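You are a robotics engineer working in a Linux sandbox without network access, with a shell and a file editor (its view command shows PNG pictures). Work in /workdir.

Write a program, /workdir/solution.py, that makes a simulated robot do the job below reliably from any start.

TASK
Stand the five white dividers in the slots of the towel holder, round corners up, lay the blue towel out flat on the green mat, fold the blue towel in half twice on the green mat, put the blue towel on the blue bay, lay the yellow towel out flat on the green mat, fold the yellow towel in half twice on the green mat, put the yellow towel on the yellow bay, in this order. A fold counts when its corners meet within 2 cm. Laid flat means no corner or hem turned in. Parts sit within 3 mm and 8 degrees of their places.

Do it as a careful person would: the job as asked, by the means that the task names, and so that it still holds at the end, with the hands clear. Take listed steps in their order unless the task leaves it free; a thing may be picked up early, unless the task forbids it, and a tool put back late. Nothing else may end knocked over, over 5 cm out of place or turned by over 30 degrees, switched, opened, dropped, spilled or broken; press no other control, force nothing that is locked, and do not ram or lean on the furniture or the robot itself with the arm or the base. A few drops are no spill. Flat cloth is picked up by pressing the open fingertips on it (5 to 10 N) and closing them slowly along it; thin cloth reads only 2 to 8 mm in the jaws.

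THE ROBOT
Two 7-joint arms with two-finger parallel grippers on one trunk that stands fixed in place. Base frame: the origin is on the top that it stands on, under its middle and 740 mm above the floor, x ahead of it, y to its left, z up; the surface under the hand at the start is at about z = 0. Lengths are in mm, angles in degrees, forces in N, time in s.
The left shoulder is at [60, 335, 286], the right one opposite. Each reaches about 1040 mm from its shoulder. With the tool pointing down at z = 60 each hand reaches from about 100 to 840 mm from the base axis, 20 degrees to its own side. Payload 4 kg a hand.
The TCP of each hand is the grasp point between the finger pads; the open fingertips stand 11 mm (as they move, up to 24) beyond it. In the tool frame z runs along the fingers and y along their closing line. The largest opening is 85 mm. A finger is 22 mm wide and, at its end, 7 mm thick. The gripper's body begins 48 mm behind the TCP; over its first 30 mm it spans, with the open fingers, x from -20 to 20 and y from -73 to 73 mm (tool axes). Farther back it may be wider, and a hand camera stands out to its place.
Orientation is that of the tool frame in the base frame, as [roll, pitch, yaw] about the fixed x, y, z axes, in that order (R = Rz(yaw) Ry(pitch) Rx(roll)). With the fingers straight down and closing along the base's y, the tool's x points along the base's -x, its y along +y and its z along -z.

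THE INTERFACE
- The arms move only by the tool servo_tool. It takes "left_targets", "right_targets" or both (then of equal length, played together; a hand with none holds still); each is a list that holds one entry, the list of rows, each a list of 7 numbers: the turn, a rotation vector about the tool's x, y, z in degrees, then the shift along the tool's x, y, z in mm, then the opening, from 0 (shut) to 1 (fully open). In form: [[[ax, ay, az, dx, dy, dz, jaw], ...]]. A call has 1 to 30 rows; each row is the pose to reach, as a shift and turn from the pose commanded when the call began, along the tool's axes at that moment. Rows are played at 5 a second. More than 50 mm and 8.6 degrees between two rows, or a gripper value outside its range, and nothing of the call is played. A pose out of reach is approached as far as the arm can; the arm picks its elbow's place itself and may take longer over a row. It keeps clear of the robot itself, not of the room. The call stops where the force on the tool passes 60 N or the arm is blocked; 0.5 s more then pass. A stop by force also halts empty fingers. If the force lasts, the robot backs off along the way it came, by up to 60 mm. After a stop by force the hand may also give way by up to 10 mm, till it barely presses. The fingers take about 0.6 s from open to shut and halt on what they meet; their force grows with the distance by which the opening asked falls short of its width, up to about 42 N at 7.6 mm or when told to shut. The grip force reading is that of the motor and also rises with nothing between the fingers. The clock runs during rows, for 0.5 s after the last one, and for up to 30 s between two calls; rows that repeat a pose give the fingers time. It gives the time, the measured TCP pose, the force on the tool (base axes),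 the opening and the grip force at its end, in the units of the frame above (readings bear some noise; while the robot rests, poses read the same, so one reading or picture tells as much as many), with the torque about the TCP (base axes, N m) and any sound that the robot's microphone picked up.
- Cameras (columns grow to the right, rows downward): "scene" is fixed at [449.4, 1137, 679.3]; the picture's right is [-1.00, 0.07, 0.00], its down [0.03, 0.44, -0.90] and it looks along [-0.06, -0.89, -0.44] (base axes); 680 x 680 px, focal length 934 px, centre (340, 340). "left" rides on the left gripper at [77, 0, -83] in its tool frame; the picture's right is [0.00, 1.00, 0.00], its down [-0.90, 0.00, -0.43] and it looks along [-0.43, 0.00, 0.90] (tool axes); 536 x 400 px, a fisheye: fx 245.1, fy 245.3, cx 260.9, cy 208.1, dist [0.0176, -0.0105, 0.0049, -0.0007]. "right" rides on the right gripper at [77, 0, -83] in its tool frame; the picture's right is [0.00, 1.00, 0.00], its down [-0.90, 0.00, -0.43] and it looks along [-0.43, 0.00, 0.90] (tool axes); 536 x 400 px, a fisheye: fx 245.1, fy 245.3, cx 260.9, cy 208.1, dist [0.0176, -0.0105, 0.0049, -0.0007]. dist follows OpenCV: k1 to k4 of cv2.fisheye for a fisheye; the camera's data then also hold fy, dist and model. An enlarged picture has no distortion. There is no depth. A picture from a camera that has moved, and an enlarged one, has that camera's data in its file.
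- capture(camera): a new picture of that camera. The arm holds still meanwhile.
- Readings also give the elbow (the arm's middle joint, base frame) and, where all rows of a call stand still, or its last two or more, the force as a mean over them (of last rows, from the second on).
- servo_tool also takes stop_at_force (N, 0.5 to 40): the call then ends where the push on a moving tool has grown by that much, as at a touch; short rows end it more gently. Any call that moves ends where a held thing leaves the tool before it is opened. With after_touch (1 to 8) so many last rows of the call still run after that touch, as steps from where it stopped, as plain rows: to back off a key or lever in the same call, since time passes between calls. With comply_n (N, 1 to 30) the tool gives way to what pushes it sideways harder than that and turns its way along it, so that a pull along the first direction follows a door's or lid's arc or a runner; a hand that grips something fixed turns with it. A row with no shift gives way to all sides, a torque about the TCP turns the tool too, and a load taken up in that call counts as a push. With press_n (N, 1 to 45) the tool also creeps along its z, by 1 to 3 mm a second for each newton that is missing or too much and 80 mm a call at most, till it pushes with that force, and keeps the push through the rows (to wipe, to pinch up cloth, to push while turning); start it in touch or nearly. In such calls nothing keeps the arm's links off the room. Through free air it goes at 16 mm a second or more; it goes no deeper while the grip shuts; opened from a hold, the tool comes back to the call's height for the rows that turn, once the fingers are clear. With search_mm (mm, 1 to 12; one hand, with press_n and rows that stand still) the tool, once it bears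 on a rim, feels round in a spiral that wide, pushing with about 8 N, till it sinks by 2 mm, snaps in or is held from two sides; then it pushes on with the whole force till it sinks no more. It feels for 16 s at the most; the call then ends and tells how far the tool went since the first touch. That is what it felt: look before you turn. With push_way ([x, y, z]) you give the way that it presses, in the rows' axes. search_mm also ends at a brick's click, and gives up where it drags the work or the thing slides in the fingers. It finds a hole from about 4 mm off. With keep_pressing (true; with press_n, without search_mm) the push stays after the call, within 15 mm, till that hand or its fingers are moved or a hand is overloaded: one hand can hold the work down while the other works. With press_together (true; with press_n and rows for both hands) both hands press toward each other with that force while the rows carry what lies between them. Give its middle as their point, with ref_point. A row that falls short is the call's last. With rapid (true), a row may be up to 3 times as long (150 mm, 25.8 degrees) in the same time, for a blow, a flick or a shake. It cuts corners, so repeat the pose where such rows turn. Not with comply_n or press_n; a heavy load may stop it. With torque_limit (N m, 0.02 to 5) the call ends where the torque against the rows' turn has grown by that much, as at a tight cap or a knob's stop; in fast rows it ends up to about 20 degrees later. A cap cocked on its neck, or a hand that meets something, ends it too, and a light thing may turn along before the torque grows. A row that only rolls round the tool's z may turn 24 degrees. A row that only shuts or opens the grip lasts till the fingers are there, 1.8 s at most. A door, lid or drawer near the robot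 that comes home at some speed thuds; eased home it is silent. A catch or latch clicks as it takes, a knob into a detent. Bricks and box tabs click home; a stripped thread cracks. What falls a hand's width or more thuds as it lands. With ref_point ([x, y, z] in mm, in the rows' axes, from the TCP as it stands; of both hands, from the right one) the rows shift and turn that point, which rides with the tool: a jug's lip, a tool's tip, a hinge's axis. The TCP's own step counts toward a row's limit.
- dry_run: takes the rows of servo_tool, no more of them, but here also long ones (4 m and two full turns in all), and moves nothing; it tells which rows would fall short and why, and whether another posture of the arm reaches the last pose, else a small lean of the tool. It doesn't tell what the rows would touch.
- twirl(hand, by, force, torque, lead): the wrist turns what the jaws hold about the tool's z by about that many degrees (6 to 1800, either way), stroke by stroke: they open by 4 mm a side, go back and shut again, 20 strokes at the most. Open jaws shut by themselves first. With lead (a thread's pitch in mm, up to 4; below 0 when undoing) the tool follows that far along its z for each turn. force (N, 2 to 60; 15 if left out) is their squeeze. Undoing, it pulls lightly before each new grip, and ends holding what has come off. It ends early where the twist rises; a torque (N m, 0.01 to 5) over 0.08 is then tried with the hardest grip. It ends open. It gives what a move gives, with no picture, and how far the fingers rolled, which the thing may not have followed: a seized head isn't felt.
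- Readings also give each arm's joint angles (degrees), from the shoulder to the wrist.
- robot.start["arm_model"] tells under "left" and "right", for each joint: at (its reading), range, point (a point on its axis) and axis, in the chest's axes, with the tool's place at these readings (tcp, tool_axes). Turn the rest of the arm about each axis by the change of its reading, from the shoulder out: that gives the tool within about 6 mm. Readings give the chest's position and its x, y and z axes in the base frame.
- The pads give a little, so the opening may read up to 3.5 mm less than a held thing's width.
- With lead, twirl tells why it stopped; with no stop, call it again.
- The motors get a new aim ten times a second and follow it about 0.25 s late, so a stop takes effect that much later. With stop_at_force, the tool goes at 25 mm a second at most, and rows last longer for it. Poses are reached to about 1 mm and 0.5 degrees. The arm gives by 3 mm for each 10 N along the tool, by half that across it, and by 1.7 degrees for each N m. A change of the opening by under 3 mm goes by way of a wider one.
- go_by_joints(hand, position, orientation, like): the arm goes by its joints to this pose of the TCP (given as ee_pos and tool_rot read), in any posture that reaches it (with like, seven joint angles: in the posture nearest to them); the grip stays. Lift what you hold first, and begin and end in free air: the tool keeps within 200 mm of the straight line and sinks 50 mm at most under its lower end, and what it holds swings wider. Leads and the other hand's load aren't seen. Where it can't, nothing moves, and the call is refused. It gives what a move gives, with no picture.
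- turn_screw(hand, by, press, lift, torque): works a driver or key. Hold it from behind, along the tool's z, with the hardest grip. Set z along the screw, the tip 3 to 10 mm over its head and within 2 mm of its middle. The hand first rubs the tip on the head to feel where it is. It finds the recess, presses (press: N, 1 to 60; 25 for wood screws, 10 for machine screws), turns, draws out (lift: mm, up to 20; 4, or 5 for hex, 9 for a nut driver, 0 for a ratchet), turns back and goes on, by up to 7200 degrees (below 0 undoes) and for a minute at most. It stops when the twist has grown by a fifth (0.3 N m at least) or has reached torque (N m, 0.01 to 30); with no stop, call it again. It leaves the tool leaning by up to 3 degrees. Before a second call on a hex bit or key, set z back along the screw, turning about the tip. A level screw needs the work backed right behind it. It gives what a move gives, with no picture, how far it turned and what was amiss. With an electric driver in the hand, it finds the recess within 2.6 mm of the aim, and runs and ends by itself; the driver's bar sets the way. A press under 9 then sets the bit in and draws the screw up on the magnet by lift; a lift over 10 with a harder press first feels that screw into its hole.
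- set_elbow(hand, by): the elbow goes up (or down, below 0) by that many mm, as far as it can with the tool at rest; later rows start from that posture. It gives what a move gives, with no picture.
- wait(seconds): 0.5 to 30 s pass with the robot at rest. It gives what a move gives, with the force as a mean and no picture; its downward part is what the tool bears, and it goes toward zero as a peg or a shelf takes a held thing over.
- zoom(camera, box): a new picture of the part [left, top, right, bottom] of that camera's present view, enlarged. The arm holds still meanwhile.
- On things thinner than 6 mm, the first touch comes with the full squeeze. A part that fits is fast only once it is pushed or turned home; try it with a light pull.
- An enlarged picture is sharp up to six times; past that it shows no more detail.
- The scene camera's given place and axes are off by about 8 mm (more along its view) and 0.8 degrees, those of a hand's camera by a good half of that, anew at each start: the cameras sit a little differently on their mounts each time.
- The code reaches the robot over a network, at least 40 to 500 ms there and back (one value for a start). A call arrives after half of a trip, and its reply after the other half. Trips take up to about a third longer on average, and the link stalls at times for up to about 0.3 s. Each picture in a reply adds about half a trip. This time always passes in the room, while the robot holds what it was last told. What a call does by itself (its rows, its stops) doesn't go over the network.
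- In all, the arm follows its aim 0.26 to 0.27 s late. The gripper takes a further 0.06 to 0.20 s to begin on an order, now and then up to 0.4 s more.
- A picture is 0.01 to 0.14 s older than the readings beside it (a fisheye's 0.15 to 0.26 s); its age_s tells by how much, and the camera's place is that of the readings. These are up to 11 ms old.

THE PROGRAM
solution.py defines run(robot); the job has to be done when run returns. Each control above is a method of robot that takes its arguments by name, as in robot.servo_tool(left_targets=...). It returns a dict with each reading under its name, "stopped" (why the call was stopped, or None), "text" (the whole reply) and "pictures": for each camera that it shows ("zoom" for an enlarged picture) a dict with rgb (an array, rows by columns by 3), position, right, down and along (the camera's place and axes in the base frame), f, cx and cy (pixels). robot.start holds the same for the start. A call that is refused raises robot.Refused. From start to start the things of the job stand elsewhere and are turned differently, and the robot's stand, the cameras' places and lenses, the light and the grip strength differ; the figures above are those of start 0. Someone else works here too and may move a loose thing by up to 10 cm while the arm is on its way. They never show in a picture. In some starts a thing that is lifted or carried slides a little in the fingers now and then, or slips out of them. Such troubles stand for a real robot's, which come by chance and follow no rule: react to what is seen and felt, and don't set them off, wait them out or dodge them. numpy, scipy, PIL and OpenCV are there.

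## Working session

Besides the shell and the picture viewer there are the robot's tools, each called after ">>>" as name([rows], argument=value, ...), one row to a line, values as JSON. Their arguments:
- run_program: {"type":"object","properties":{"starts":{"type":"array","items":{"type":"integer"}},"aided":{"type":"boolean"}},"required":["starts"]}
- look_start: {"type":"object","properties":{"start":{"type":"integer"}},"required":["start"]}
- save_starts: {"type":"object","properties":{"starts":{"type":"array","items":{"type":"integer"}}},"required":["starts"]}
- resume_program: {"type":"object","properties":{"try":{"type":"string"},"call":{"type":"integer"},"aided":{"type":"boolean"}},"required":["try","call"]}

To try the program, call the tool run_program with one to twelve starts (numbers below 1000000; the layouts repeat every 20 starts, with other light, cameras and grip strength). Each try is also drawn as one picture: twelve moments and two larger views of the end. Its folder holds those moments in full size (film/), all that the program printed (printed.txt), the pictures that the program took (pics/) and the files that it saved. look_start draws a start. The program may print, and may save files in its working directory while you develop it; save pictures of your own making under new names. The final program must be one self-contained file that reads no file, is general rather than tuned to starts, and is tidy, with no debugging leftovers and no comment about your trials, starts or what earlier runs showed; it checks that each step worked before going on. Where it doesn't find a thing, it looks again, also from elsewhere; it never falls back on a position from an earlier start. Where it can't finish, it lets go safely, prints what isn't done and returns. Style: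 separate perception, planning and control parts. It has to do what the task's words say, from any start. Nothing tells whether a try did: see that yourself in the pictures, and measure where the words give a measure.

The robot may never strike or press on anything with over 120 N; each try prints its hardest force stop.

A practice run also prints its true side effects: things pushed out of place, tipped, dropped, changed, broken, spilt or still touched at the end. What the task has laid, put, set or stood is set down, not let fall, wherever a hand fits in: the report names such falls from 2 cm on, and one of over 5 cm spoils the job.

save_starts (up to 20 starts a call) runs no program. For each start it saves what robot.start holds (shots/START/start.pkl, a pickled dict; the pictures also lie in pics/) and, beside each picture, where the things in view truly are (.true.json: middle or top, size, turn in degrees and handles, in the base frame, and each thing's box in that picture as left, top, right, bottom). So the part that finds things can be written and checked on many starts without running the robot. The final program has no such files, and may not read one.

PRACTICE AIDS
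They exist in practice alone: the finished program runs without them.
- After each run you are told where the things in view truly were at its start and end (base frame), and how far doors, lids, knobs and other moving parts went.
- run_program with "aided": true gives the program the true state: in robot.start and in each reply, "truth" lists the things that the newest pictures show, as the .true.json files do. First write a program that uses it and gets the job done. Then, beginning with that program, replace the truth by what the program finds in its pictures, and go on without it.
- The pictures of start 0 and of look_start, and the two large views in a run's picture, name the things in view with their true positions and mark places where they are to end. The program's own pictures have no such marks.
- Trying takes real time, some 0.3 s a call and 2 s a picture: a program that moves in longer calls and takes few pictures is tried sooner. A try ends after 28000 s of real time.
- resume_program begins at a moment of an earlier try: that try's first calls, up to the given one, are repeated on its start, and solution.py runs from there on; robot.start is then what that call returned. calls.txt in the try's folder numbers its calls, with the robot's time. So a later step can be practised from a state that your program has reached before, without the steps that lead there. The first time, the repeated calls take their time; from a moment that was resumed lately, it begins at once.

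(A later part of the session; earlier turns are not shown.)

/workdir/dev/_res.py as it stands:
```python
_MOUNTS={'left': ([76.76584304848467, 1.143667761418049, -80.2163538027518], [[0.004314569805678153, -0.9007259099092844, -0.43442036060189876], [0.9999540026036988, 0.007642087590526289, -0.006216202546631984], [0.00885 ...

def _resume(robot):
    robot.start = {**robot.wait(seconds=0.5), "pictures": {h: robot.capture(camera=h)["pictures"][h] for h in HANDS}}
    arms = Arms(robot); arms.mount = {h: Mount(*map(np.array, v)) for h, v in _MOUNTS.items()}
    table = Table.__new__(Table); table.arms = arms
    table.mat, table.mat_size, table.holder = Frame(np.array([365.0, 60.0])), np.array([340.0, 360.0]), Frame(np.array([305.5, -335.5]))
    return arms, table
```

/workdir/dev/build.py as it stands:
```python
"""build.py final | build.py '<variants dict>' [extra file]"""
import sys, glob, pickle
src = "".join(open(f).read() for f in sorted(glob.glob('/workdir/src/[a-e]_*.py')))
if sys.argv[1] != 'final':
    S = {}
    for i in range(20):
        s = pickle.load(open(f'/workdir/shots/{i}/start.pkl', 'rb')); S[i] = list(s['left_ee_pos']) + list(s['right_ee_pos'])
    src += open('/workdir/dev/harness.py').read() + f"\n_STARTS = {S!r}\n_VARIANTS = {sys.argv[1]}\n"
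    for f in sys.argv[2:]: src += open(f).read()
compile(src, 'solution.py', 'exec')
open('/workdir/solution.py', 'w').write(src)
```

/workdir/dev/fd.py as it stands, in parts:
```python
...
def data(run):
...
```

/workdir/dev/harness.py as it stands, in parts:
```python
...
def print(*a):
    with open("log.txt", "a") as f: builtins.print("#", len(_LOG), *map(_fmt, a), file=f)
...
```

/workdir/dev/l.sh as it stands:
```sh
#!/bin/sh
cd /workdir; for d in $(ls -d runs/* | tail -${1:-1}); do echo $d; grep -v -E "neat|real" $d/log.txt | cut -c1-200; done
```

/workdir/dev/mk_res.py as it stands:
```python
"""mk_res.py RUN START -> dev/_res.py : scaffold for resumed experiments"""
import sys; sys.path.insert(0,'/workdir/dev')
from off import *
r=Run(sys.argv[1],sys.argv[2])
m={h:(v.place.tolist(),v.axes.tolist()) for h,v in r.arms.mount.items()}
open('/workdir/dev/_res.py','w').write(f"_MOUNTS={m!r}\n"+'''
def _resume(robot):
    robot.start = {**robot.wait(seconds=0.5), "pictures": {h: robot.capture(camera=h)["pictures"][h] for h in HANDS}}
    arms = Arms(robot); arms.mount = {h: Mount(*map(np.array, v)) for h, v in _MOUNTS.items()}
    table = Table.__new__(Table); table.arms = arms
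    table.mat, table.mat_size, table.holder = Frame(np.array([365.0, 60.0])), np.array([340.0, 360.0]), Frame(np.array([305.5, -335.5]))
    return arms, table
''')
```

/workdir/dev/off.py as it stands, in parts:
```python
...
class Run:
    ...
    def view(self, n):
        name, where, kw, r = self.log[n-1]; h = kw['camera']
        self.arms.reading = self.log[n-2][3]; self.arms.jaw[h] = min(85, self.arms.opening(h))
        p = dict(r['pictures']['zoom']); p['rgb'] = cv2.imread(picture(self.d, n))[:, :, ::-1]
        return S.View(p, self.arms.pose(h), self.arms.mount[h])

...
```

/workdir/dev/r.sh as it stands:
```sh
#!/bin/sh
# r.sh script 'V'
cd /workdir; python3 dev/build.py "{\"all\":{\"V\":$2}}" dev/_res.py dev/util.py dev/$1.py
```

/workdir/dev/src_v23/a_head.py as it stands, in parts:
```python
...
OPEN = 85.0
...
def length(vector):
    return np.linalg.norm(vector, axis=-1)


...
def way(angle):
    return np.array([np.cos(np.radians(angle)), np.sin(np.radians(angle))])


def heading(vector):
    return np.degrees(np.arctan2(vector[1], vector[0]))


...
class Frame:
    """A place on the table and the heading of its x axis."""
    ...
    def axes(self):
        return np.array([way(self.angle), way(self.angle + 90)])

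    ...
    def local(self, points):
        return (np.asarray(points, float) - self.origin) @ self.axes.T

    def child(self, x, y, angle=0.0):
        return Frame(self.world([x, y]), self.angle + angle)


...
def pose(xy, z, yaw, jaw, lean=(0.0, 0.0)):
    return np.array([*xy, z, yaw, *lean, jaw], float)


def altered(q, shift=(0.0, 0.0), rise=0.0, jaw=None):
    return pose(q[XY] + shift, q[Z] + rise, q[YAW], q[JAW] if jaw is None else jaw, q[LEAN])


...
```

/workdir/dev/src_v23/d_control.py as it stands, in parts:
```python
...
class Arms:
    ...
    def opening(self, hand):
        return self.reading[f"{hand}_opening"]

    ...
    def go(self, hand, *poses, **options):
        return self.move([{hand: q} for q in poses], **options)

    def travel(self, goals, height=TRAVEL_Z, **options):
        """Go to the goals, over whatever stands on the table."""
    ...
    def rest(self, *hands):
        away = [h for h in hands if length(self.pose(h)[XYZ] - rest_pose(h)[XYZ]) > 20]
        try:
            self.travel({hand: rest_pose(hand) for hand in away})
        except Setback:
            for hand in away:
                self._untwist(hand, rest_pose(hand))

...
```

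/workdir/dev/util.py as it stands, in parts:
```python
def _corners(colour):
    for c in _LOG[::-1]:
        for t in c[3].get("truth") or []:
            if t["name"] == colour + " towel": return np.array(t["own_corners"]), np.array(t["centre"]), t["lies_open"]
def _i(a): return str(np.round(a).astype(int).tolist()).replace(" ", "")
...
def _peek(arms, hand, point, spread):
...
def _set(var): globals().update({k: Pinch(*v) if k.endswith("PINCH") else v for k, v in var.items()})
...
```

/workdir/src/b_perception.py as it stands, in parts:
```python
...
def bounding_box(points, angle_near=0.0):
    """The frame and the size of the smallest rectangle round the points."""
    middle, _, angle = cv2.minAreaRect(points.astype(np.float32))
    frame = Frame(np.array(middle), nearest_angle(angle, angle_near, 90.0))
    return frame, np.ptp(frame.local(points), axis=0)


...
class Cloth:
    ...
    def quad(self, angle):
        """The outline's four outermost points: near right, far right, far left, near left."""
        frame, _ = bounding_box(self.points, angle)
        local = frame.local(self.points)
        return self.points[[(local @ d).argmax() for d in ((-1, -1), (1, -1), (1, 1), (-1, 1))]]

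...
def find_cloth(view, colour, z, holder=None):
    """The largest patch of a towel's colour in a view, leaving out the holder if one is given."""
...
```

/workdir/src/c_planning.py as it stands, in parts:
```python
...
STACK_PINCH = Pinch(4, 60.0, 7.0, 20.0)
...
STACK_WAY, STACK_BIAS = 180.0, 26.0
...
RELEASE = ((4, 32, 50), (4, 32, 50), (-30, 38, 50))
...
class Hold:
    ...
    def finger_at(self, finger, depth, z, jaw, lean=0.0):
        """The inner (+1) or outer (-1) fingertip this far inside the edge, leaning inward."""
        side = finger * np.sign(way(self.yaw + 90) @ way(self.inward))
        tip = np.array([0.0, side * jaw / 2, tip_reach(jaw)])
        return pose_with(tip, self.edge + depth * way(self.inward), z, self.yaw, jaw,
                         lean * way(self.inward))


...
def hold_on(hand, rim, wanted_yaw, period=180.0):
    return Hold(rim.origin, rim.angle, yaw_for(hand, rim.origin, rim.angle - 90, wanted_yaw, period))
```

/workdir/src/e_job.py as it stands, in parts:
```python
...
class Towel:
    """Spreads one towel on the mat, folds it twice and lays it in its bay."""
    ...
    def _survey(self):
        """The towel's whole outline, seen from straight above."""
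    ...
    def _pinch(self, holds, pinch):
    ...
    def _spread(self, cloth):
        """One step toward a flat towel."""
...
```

View /workdir/pics/sheet.jpg

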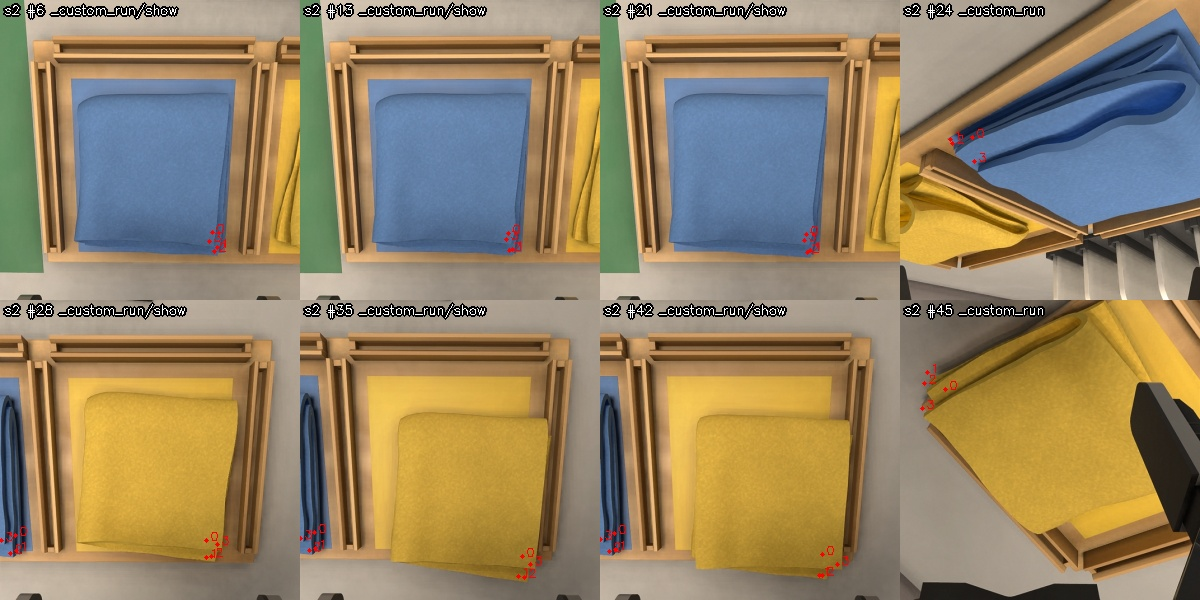

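```bash
cd /workdir && cat > dev/x_sect.py <<'E'
def _custom_run(robot):
    _set(V)
    arms, table = _resume(robot)
    colour = "blue"
    towel = Towel(arms, table, colour); towel.place = np.array([445.0, 0.0]); towel.folds = 2
    cloth = towel._survey()
    order = np.argsort(_corners(colour)[0][:, 2])
    def report(*a):
        c = _corners(colour)[0][order]; print(*a, _i(c[0]), _i(c[1:] - c[0]), _spread(c), arms.opening("right"))
    box, size = bounding_box(cloth.points, 90)
    y = box.origin[1]
    arms.travel({"left": pose([600, y + 30], 28, 180, OPEN, 28 * way(180))}, height=100.0)
    def snap(tag, z=12): _peek(arms, "left", [515, y, z], 32); report(tag)
    snap("start")
    hand = "right"
    hold = hold_on(hand, box.child(-size[0] / 2, STACK_BIAS), -180.0)
    towel._pinch({hand: hold}, STACK_PINCH); snap("pinched")
    depth = STACK_PINCH.depth; hang = size[0] - depth + 25
    at = lambda x, z, jaw=0.0, lean=0.0: hold.finger_at(1, x, z, jaw, lean)
    arms.go(hand, at(depth + 10, 55, 0.0, STACK_PINCH.lean), at(hang, hang), at(hang, hang + 30), step=15.0); snap("hanging", 60)
    arms.go(hand, at(140, hang), at(140, hang - 15), at(105, hang - 40), at(depth - 7, 30), step=9.0); snap("laid")
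    arms.go(hand, *[at(depth - 7 + x, z, jaw) for x, z, jaw in RELEASE[:2]], step=5.0); snap("opened")
    arms.go(hand, at(depth - 37, 38, 50), at(depth - 37, 100, 50), step=5.0); snap("out")
E
python3 dev/mk_res.py 50 13; sh dev/r.sh x_sect '{"STACK_BIAS":-15,"STACK_PINCH":(4,68,7,20)}'
```

```text
(no output)
```

>>> resume_program(try="050_start13", call=111, aided=true)

```text
start 13: the program ran to its end; ended at 299 s after 7 calls; force stops 0; side effects: none; picture: runs/052_start13/film.png
truly, at the start (base frame, mm): white divider middle [625.0, -400.0, 44.0], turned 14.0 degrees; white divider middle [615.0, -359.0, 44.0], turned 14.0 degrees; white divider middle [604.0, -319.0, 44.0], turned 14.0 degrees; white divider middle [594.0, -278.0, 44.0], turned 14.0 degrees; white divider middle [583.0, -237.0, 44.0], turned 14.0 degrees; blue towel middle [281.0, 348.0, 23.0], its own corners [[221.0, 386.0, 3.0], [297.0, 330.0, 4.0], [364.0, 234.0, 12.0], [226.0, 411.0, 38.0]], 27% lying open; green mat top [365.0, 60.0, 0.0], turned -90.0 degrees; blue bay top [305.0, -237.0, 12.0], turned -90.0 degrees; yellow towel middle [481.0, 348.0, 23.0], its own corners [[421.0, 386.0, 3.0], [497.0, 330.0, 4.0], [566.0, 236.0, 12.0], [426.0, 409.0, 37.0]], 27% lying open; yellow bay top [305.0, -433.0, 12.0], turned -90.0 degrees; divider stand middle [604.0, -319.0, 9.0], turned 14.0 degrees; wooden towel holder middle [315.0, -335.0, 13.0], turned -90.0 degrees
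truly, at the end (base frame, mm): white divider middle [625.0, -400.0, 44.0], turned 14.0 degrees; white divider middle [615.0, -359.0, 44.0], turned 14.0 degrees; white divider middle [604.0, -319.0, 44.0], turned 14.0 degrees; white divider middle [594.0, -278.0, 44.0], turned 14.0 degrees; white divider middle [583.0, -237.0, 44.0], turned 14.0 degrees; blue towel middle [455.0, -12.0, 13.0], its own corners [[519.0, -73.0, 3.0], [518.0, -73.0, 21.0], [521.0, -74.0, 14.0], [519.0, -80.0, 9.0]], 27% lying open; green mat top [365.0, 60.0, 0.0], turned -90.0 degrees; blue bay top [305.0, -237.0, 12.0], turned -90.0 degrees; yellow towel middle [481.0, 348.0, 23.0], its own corners [[421.0, 386.0, 3.0], [497.0, 330.0, 4.0], [566.0, 236.0, 12.0], [426.0, 409.0, 37.0]], 27% lying open; yellow bay top [305.0, -433.0, 12.0], turned -90.0 degrees; wooden towel holder middle [315.0, -335.0, 13.0], turned -90.0 degrees; divider stand middle [604.0, -319.0, 9.0], turned 14.0 degrees
```

```bash
cd /workdir && sh dev/l.sh; python3 dev/v.py pics -:13:peek 500 3 nomark
```

```text
runs/052_start13
# 0 variant 19 {'V': {'STACK_BIAS': -15, 'STACK_PINCH': (4, 68, 7, 20)}}
# 7 NOTE _custom_run/travel [left hand out of reach, approached as far as the arm can: row 7 (row 7: joint 6 at its end (1 is at the shoulder); short by 16.0 mm and 3.0 degrees)]
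# 7 CRASH Traceback (most recent call last):
  File "solution.py", line 1296, in run
    ~~~~~~~~~~~~~~~~~~~~~~~~~~~~~~~~~~~~~~~^^^^^^^^^
  File "solution.py", line 1350, in _custom_run
    arms.travel({"left": pose([600, y + 30], 28, 180, OPEN, 28 * way(180))}, height=100.0)
    ~~~~~~~~~~~^^^^^^^^^^^^^^^^^^^^^^^^^^^^^^^^^^^^^^^^^^^^^^^^^^^^^^^^^^^^^^^^^^^^^^^^^^^
  File "solution.py", line 780, in travel
    self.move(together(paths), **options)
    ~~~~~~~~~^^^^^^^^^^^^^^^^^^^^^^^^^^^^
  File "solution.py", line 764, in move
    raise Setback(f"the {hand} hand fell short of its goal")
<run_path>.Setback: the left hand fell short of its goal
Traceback (most recent call last):
  File "/workdir/dev/v.py", line 50, in <module>
    sheet(ims, nums[1]); print(len(ims), 'tiles')
    ~~~~~^^^^^^^^^^^^^^
  File "/workdir/dev/v.py", line 35, in sheet
    while len(ims) % cols: ims.append(np.zeros_like(ims[0]))
          ~~~~~~~~~^~~~~~
ZeroDivisionError: integer modulo by zero
```

View /workdir/pics/sheet.jpg

```text
The path /workdir/pics/sheet.jpg does not exist. Please provide a valid path.
```

```bash
cd /workdir && sed -i 's/pose(\[600, y + 30\], 28, 180, OPEN, 28 \* way(180))/pose([570, y + 45], 28, 180, OPEN, 20 * way(180))/' dev/x_sect.py; sh dev/r.sh x_sect '{"STACK_BIAS":-15,"STACK_PINCH":(4,68,7,20)}'
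```

```text
(no output)
```

>>> resume_program(try="050_start13", call=111, aided=true)

```text
start 13: the program ran to its end; ended at 322 s after 18 calls; force stops 0; side effects: towel blue is still touched; picture: runs/053_start13/film.png
truly, at the start (base frame, mm): white divider middle [625.0, -400.0, 44.0], turned 14.0 degrees; white divider middle [615.0, -359.0, 44.0], turned 14.0 degrees; white divider middle [604.0, -319.0, 44.0], turned 14.0 degrees; white divider middle [594.0, -278.0, 44.0], turned 14.0 degrees; white divider middle [583.0, -237.0, 44.0], turned 14.0 degrees; blue towel middle [281.0, 348.0, 23.0], its own corners [[221.0, 386.0, 3.0], [297.0, 330.0, 4.0], [364.0, 234.0, 12.0], [226.0, 411.0, 38.0]], 27% lying open; green mat top [365.0, 60.0, 0.0], turned -90.0 degrees; blue bay top [305.0, -237.0, 12.0], turned -90.0 degrees; yellow towel middle [481.0, 348.0, 23.0], its own corners [[421.0, 386.0, 3.0], [497.0, 330.0, 4.0], [566.0, 236.0, 12.0], [426.0, 409.0, 37.0]], 27% lying open; yellow bay top [305.0, -433.0, 12.0], turned -90.0 degrees; divider stand middle [604.0, -319.0, 9.0], turned 14.0 degrees; wooden towel holder middle [315.0, -335.0, 13.0], turned -90.0 degrees
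truly, at the end (base frame, mm): white divider middle [625.0, -400.0, 44.0], turned 14.0 degrees; white divider middle [615.0, -359.0, 44.0], turned 14.0 degrees; white divider middle [604.0, -319.0, 44.0], turned 14.0 degrees; white divider middle [594.0, -278.0, 44.0], turned 14.0 degrees; white divider middle [583.0, -237.0, 44.0], turned 14.0 degrees; blue towel middle [456.0, 19.0, 101.0], its own corners [[517.0, -3.0, 136.0], [514.0, 24.0, 174.0], [513.0, 5.0, 155.0], [506.0, -3.0, 150.0]], 10% lying open; green mat top [365.0, 60.0, 0.0], turned -90.0 degrees; blue bay top [305.0, -237.0, 12.0], turned -90.0 degrees; yellow towel middle [481.0, 348.0, 23.0], its own corners [[421.0, 386.0, 3.0], [497.0, 330.0, 4.0], [566.0, 236.0, 12.0], [426.0, 409.0, 37.0]], 27% lying open; yellow bay top [305.0, -433.0, 12.0], turned -90.0 degrees; divider stand middle [604.0, -319.0, 9.0], turned 14.0 degrees; wooden towel holder middle [315.0, -335.0, 13.0], turned -90.0 degrees
```

```bash
cd /workdir && sh dev/l.sh | grep '^#'; python3 dev/v.py pics -:13:peek 500 3 nomark
```

```text
# 0 variant 19 {'V': {'STACK_BIAS': -15, 'STACK_PINCH': (4, 68, 7, 20)}}
# 9 start [519,-73,3] [[0,-7,6],[2,-1,11],[-1,0,18]] [7 18] 85.3
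# 12 pinch [15.7]
# 14 pinched [511,-47,22] [[-5,-1,7],[3,4,17],[6,17,37]] [21 41] 15.7
# 17 hanging [517,-3,136] [[-11,0,14],[-4,8,19],[-3,27,38]] [28 46] 14.1
# 18 NOTE _custom_run [right hand out of reach, approached as far as the arm can: row 1 (row 1: the arm would meet the other arm; short by 9.0 mm and 0.0 degrees)]
# 18 CRASH Traceback (most recent call last):
3 tiles
```

View /workdir/pics/sheet.jpg

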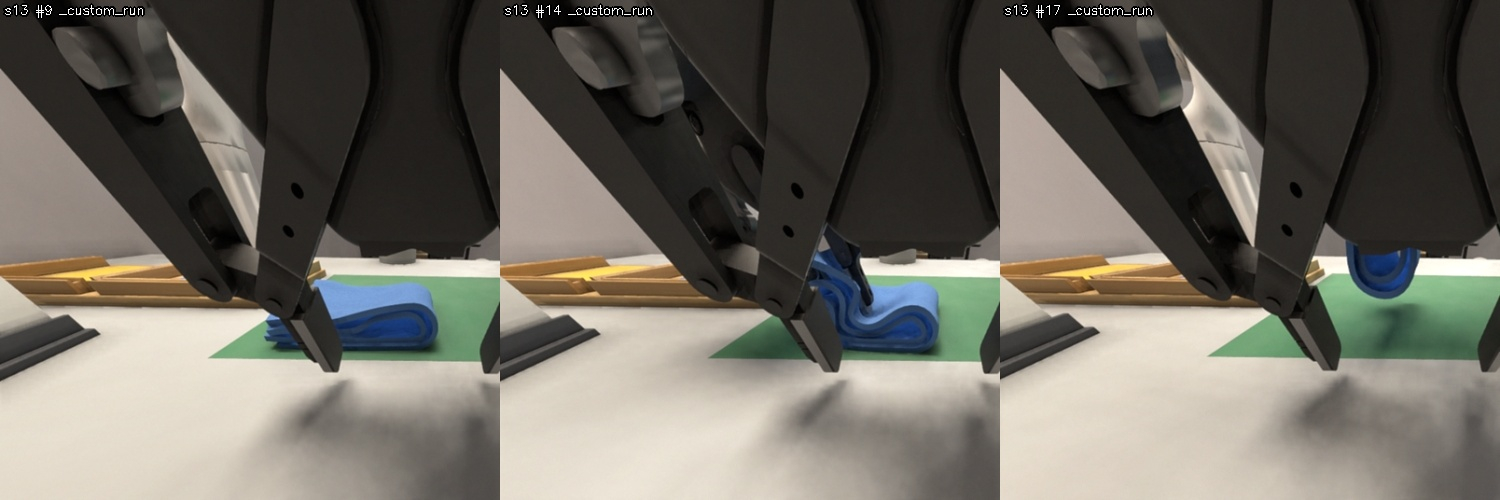

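```bash
cd /workdir && cut -c1-200 dev/x_iron.py; cut -c1-170 runs/047_start11/log.txt | grep -v NOTE; grep -h width runs/050*/log.txt | awk '{print $4}' | tr '\n' ' '; cat > /tmp/c.py <<'E'
import sys; sys.path.insert(0,'/workdir/dev')
from fd import *
for run in (50,45):
    a=np.array([np.linalg.norm(T['flat'][:,:2]-np.roll(T['flat'][:,:2],1,0),axis=1) for T in data(run)]); print('far,right,near,left',a.mean(0),a.std(0))
E
python3 /tmp/c.py; python3 dev/v.py pics 46:12:peek 47:11:peek 400 4 nomark
```

```text
def _custom_run(robot):
    _set(V)
    arms, table = _resume(robot)
    towel = Towel(arms, table, "blue"); towel.place = np.array([380.0, 60.0])
    cloth = towel._survey()
    print(_i(_corners("blue")[0]), cloth.quad(0.0))
    _far(arms, -50, 25, 510)
    for z, press in ((7.5, 0), (7, 2.0), (7, 6.0)):
        quad = cloth.quad(0.0)
        holds = {h: hold_on(h, quad_corner(quad, i), 135.0 * SIDE[h]) for h, i in (("left", 2), ("right", 1))}
        path = lambda *steps: together({h: [hold.finger_at(1, d, zz, 0.0) for d, zz in steps] for h, hold in holds.items()})
        arms.travel(path((60, 40))[0], height=100.0)
        arms.move(path((60, z), (60, z)), step=10.0)
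        arms.move(path((60, z), (60, z), (60, z), (-15, z)), step=5.0, **({"press_n": press} if press else {}))
        cloth = towel._survey()
        print(z, press, _i(_corners("blue")[0]))
        _far(arms, -50, 25, 510)
# 0 variant 5 {'V': {}}
# 9 [[238,-77,4],[507,-69,17],[512,195,3],[238,200,5]] [[238.9 -74.9] [509.3 -71.8] [509.5 193.7] [239.3 198.7]]
# 22 7.5 0 [[239,-78,4],[515,-78,13],[512,195,3],[238,200,5]]
# 32 7 2.0 [[263,-74,4],[538,-77,12],[543,198,3],[265,204,5]]
# 42 7 6.0 [[300,-69,4],[575,-61,12],[573,208,3],[300,208,5]]
# 45 real 82.5
247.9 240.0 262.1 232.7 251.7 222.5 249.0 217.9 257.7 224.1 220.9 220.7 281.8 241.9 255.1 228.6 251.3 220.1 219.3 229.7 255.2 239.4 269.2 255.2 244.5 273.0 233.6 256.0 234.4 249.3 228.4 255.9 223.1 186.2 238.1 240.2 226.3 254.1 219.3 254.0 231.0 225.2 238.5 275.2 223.2 220.4 248.6 241.2 266.0 228.4 291.0 245.8 far,right,near,left [269.4 273.3 275.6 273.5] [1.9 2.4 1.3 1.6]
far,right,near,left [263.8 270.3 276.5 272. ] [3.3 3.8 1.6 2.7]
8 tiles
```

View /workdir/pics/sheet.jpg

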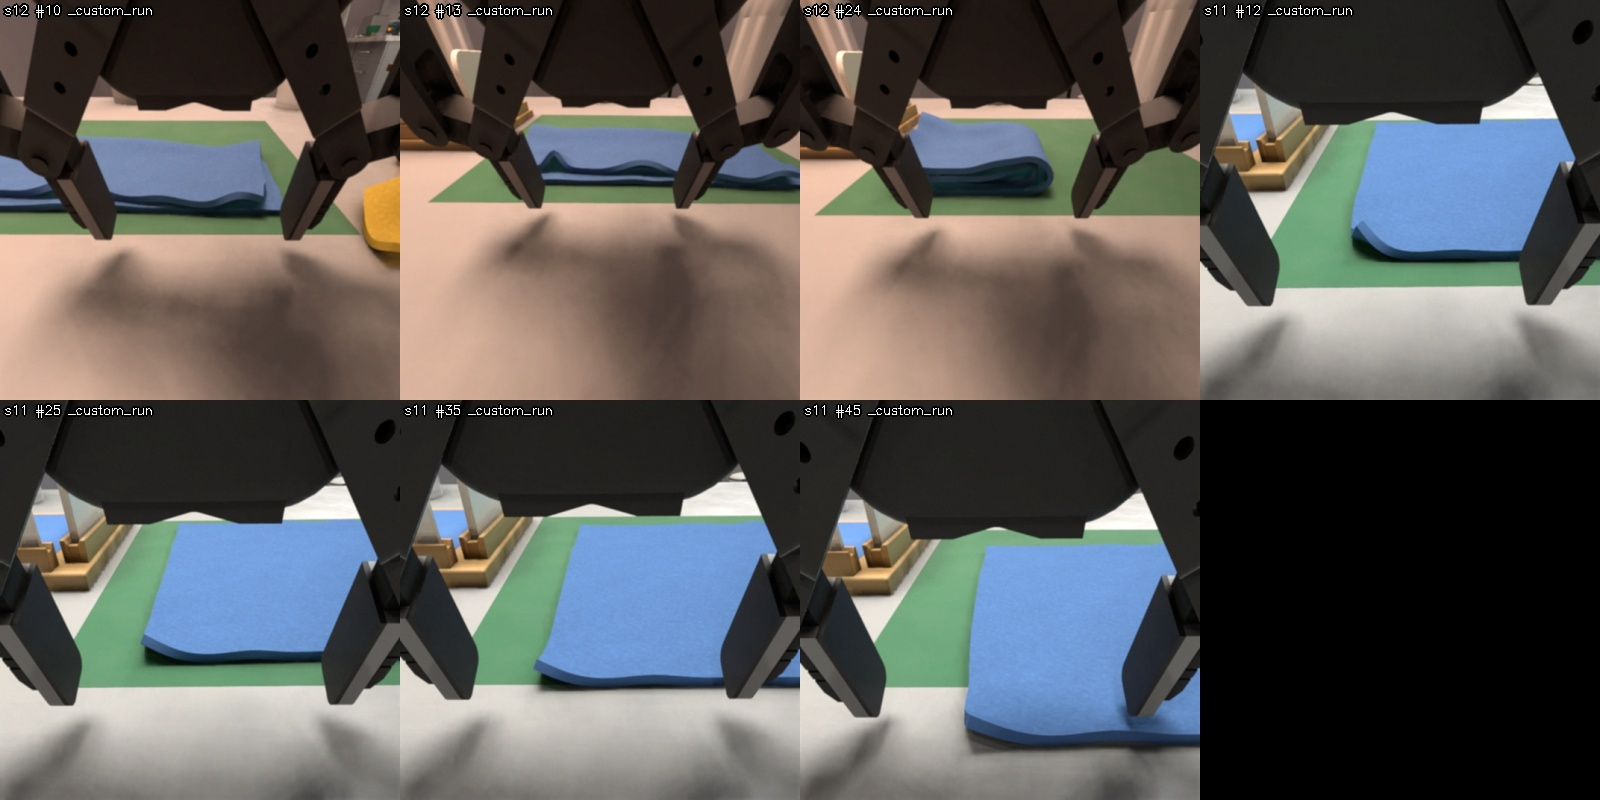

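```bash
cd /workdir && cat > dev/x_sect.py <<'E'
def _custom_run(robot):
    _set(V)
    arms, table = _resume(robot)
    colour = "blue"
    towel = Towel(arms, table, colour); towel.place = np.array([445.0, 0.0]); towel.folds = 2
    cloth = towel._survey()
    order = np.argsort(_corners(colour)[0][:, 2])
    def report(*a):
        c = _corners(colour)[0][order]; print(*a, _i(c[0]), _i(c[1:] - c[0]), _spread(c), arms.opening("right"))
    box, size = bounding_box(cloth.points, 90)
    y = box.origin[1]
    def snap(tag, dy=45):
        arms.travel({"left": pose([570, y + dy, ], 28, 180, OPEN, 20 * way(180))}, height=28.0)
        _peek(arms, "left", [515, y, 12], 32); report(tag)
    hand = "right"
    hold = hold_on(hand, box.child(-size[0] / 2, STACK_BIAS), -180.0)
    towel._pinch({hand: hold}, STACK_PINCH)
    depth = STACK_PINCH.depth; hang = size[0] - depth + 25
    at = lambda x, z, jaw=0.0, lean=0.0: hold.finger_at(1, x, z, jaw, lean)
    arms.go(hand, at(depth + 10, 55, 0.0, STACK_PINCH.lean), at(hang, hang), at(hang, hang + 30), step=15.0)
    arms.go(hand, at(140, hang), at(140, hang - 15), at(105, hang - 40), at(depth - 7, 30), step=9.0)
    arms.go("left", pose([570, y + 145], 100, 180, OPEN, 20 * way(180))); snap("laid")
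    arms.go(hand, *[at(depth - 7 + x, z, jaw) for x, z, jaw in RELEASE[:2]], step=5.0); snap("opened")
    arms.go(hand, at(depth - 37, 38, 50), at(depth - 37, 100, 50), step=5.0); arms.rest(hand); snap("out", 0)
    arms.go("left", altered(arms.pose("left"), rise=100))
    cloth = towel._survey()
    box, size = bounding_box(cloth.points, 90)
    # push the protruding layers with the shut hand, nothing holding the packet
    hold = hold_on("left", box.child(-size[0] / 2, -52), 180.0)
    arms.travel({"left": at(-8, 2)}, height=100.0)
    arms.go("left", at(20, 2), at(5, 2), at(5, 80), step=4.0)
    y += 15
    arms.go("left", pose([570, y], 100, 180, OPEN, 20 * way(180))); snap("pushed", 0)
    # press on the fold
    arms.go("left", altered(arms.pose("left"), rise=100), at(size[0] + 5, 60))
    arms.go("left", at(size[0] + 5, 5), step=4.0, stop_at_force=15.0)
    arms.go("left", at(size[0] + 5, 80), pose([570, y], 100, 180, OPEN, 20 * way(180))); snap("pressed", 0)
E
sh dev/r.sh x_sect '{"STACK_BIAS":-15,"STACK_PINCH":(4,68,7,20)}'
```

```text
(no output)
```

>>> resume_program(try="050_start13", call=111, aided=true)

```text
start 13: the program ran to its end; ended at 308 s after 10 calls; force stops 0; side effects: towel blue is still touched; picture: runs/054_start13/film.png
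truly, at the start (base frame, mm): white divider middle [625.0, -400.0, 44.0], turned 14.0 degrees; white divider middle [615.0, -359.0, 44.0], turned 14.0 degrees; white divider middle [604.0, -319.0, 44.0], turned 14.0 degrees; white divider middle [594.0, -278.0, 44.0], turned 14.0 degrees; white divider middle [583.0, -237.0, 44.0], turned 14.0 degrees; blue towel middle [281.0, 348.0, 23.0], its own corners [[221.0, 386.0, 3.0], [297.0, 330.0, 4.0], [364.0, 234.0, 12.0], [226.0, 411.0, 38.0]], 27% lying open; green mat top [365.0, 60.0, 0.0], turned -90.0 degrees; blue bay top [305.0, -237.0, 12.0], turned -90.0 degrees; yellow towel middle [481.0, 348.0, 23.0], its own corners [[421.0, 386.0, 3.0], [497.0, 330.0, 4.0], [566.0, 236.0, 12.0], [426.0, 409.0, 37.0]], 27% lying open; yellow bay top [305.0, -433.0, 12.0], turned -90.0 degrees; divider stand middle [604.0, -319.0, 9.0], turned 14.0 degrees; wooden towel holder middle [315.0, -335.0, 13.0], turned -90.0 degrees
truly, at the end (base frame, mm): white divider middle [625.0, -400.0, 44.0], turned 14.0 degrees; white divider middle [615.0, -359.0, 44.0], turned 14.0 degrees; white divider middle [604.0, -319.0, 44.0], turned 14.0 degrees; white divider middle [594.0, -278.0, 44.0], turned 14.0 degrees; white divider middle [583.0, -237.0, 44.0], turned 14.0 degrees; blue towel middle [456.0, 16.0, 49.0], its own corners [[514.0, -21.0, 70.0], [514.0, -9.0, 112.0], [508.0, -19.0, 93.0], [500.0, -25.0, 84.0]], 18% lying open; green mat top [365.0, 60.0, 0.0], turned -90.0 degrees; blue bay top [305.0, -237.0, 12.0], turned -90.0 degrees; yellow towel middle [481.0, 348.0, 23.0], its own corners [[421.0, 386.0, 3.0], [497.0, 330.0, 4.0], [566.0, 236.0, 12.0], [426.0, 409.0, 37.0]], 27% lying open; yellow bay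 top [305.0, -433.0, 12.0], turned -90.0 degrees; divider stand middle [604.0, -319.0, 9.0], turned 14.0 degrees; wooden towel holder middle [315.0, -335.0, 13.0], turned -90.0 degrees
```

```bash
cd /workdir && sh dev/l.sh | grep '^#'; python3 dev/v.py pics -:13:peek 500 3 nomark
```

```text
# 0 variant 19 {'V': {'STACK_BIAS': -15, 'STACK_PINCH': (4, 68, 7, 20)}}
# 9 pinch [16.1]
# 10 NOTE _custom_run [right hand out of reach, approached as far as the arm can: row 6 (row 6: the arm would meet the other arm; short by 11.0 mm and 5.0 degrees)]
# 10 CRASH Traceback (most recent call last):Traceback (most recent call last):
  File "/workdir/dev/v.py", line 50, in <module>
    sheet(ims, nums[1]); print(len(ims), 'tiles')
    ~~~~~^^^^^^^^^^^^^^
  File "/workdir/dev/v.py", line 35, in sheet
    while len(ims) % cols: ims.append(np.zeros_like(ims[0]))
          ~~~~~~~~~^~~~~~
ZeroDivisionError: integer modulo by zero
```

View /workdir/pics/sheet.jpg

```text
The path /workdir/pics/sheet.jpg does not exist. Please provide a valid path.
```

```bash
cd /workdir && sed -i 's/^    hand = "right"$/    hand = "right"; arms.rest("left")/; s/arms.go("left", pose(\[570, y + 145\]/arms.go("left", pose([570, y + 245]/' dev/x_sect.py; sh dev/r.sh x_sect '{"STACK_BIAS":-15,"STACK_PINCH":(4,68,7,20)}'
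```

```text
(no output)
```

>>> resume_program(try="050_start13", call=111, aided=true)

```text
start 13: the program ran to its end; ended at 379 s after 42 calls; force stops 0; side effects: none; picture: runs/055_start13/film.png
truly, at the start (base frame, mm): white divider middle [625.0, -400.0, 44.0], turned 14.0 degrees; white divider middle [615.0, -359.0, 44.0], turned 14.0 degrees; white divider middle [604.0, -319.0, 44.0], turned 14.0 degrees; white divider middle [594.0, -278.0, 44.0], turned 14.0 degrees; white divider middle [583.0, -237.0, 44.0], turned 14.0 degrees; blue towel middle [281.0, 348.0, 23.0], its own corners [[221.0, 386.0, 3.0], [297.0, 330.0, 4.0], [364.0, 234.0, 12.0], [226.0, 411.0, 38.0]], 27% lying open; green mat top [365.0, 60.0, 0.0], turned -90.0 degrees; blue bay top [305.0, -237.0, 12.0], turned -90.0 degrees; yellow towel middle [481.0, 348.0, 23.0], its own corners [[421.0, 386.0, 3.0], [497.0, 330.0, 4.0], [566.0, 236.0, 12.0], [426.0, 409.0, 37.0]], 27% lying open; yellow bay top [305.0, -433.0, 12.0], turned -90.0 degrees; divider stand middle [604.0, -319.0, 9.0], turned 14.0 degrees; wooden towel holder middle [315.0, -335.0, 13.0], turned -90.0 degrees
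truly, at the end (base frame, mm): white divider middle [625.0, -400.0, 44.0], turned 14.0 degrees; white divider middle [615.0, -359.0, 44.0], turned 14.0 degrees; white divider middle [604.0, -319.0, 44.0], turned 14.0 degrees; white divider middle [594.0, -278.0, 44.0], turned 14.0 degrees; white divider middle [583.0, -237.0, 44.0], turned 14.0 degrees; blue towel middle [457.0, -8.0, 12.0], its own corners [[523.0, -64.0, 3.0], [518.0, -70.0, 21.0], [517.0, -74.0, 11.0], [517.0, -79.0, 4.0]], 26% lying open; green mat top [365.0, 60.0, 0.0], turned -90.0 degrees; blue bay top [305.0, -237.0, 12.0], turned -90.0 degrees; yellow towel middle [481.0, 348.0, 23.0], its own corners [[421.0, 386.0, 3.0], [497.0, 330.0, 4.0], [566.0, 236.0, 12.0], [426.0, 409.0, 37.0]], 27% lying open; yellow bay top [305.0, -433.0, 12.0], turned -90.0 degrees; wooden towel holder middle [315.0, -335.0, 13.0], turned -90.0 degrees; divider stand middle [604.0, -319.0, 9.0], turned 14.0 degrees
```

```bash
cd /workdir && sh dev/l.sh | grep '^#'; python3 dev/v.py pics -:13:peek 500 3 nomark
```

```text
# 0 variant 19 {'V': {'STACK_BIAS': -15, 'STACK_PINCH': (4, 68, 7, 20)}}
# 10 pinch [15.9]
# 16 laid [517,-40,44] [[-12,1,13],[-3,10,20],[-1,29,38]] [30 47] 14.5
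# 20 opened [518,-81,3] [[-7,14,50],[-5,17,54],[-9,19,60]] [21 63] 50.0
# 25 out [519,-81,3] [[-7,-14,3],[-7,-9,10],[-7,-5,16]] [15 18] 85.0
# 36 pushed [523,-64,3] [[-6,-15,1],[-6,-10,8],[-6,-8,16]] [16 18] 85.0
# 42 pressed [523,-64,3] [[-6,-15,1],[-6,-10,8],[-5,-6,18]] [16 19] 85.0
6 tiles
```

View /workdir/pics/sheet.jpg

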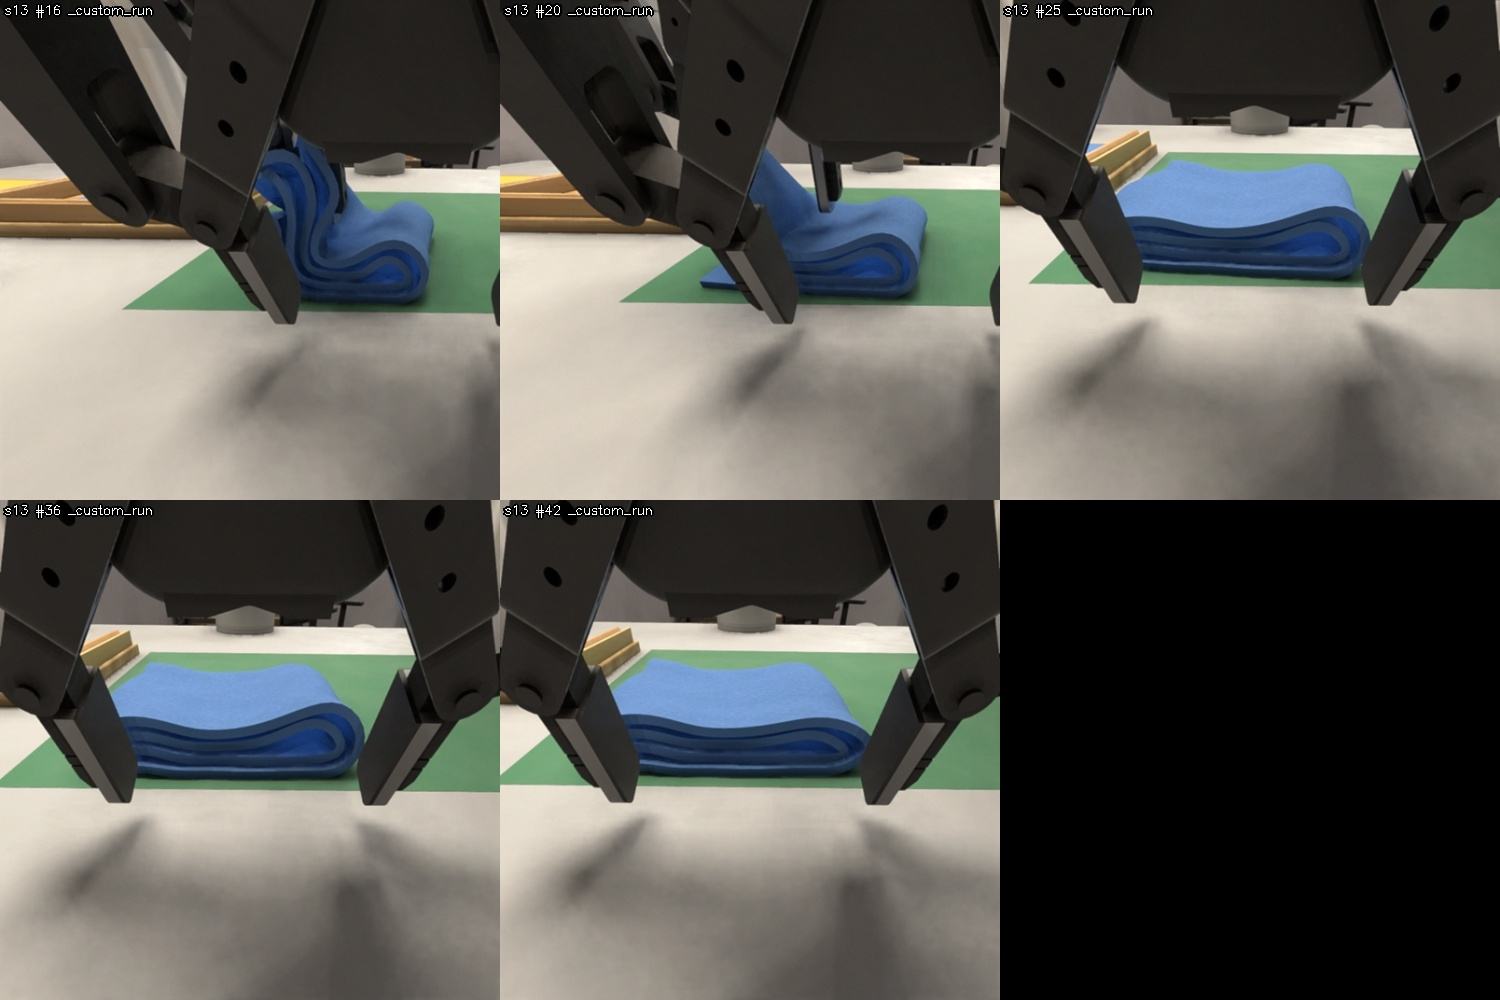

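```bash
cd /workdir && cat > dev/o_quad.py <<'E'
import sys; sys.path.insert(0,'/workdir/dev')
from off import *
from fd import data, sp
I=lambda a:' '.join(','.join(str(int(round(x))) for x in r) for r in np.atleast_2d(a))
def vq(cloth,lo=0.2,hi=0.8):
    q=cloth.quad(0.0); lines=[]
    for a,b in zip(q,np.roll(q,-1,0)):
        f=Frame(a,heading(b-a)); p=f.local(cloth.points); L=length(b-a)
        s=p[(p[:,0]>lo*L)&(p[:,0]<hi*L)&(p[:,1]<40)]
        k,c=np.polyfit(*s.T,1); lines.append(f.child(0,c,np.degrees(np.arctan(k))))
    out=[]
    for f,g in zip(np.roll(lines,1),lines):
        n=np.array([f.axes[1],g.axes[1]]); out.append(np.linalg.solve(n,[n[0]@f.origin,n[1]@g.origin]))
    return q,np.array(out)
if __name__=='__main__':
  R={0:[],1:[]}
  for T in data(50):
    r=Run(50,T['id'][:-1]); col={'b':'blue','y':'yellow'}[T['id'][-1]]
    c=find_cloth(r.view(T['n']['flat']),col,6,Frame(np.array([305.5,-335.5])))
    q,v=vq(c); f=T['flat'][:,:2]; dd=length(f[0]-f[2])-length(f[1]-f[3])
    R[int(dd<0)].append(np.r_[(q-v).ravel(),length(v-np.roll(v,-1,0)),length(v[1]-v[3])-length(v[0]-v[2]),dd])
  for k in R: print(k,len(R[k])); print(np.mean(R[k],0)); print(np.std(R[k],0))
E
python3 dev/o_quad.py
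```

```text
0 11
[  3.5   0.1  -0.4   0.5   1.   -5.    5.3  -2.  274.2 274.7 276.8 274.5   6.5   8.6]
[1.1 2.  1.8 3.2 1.5 2.3 0.9 0.9 1.8 2.2 2.2 1.3 3.9 3.6]
1 14
[  3.1   1.    0.3   3.5  -1.2  -2.7   4.7   0.  275.1 274.3 276.  274.   -4.3  -8. ]
[1.  1.2 1.4 1.4 1.  2.2 1.  1.3 2.6 1.5 1.6 2.1 4.1 3.3]
```

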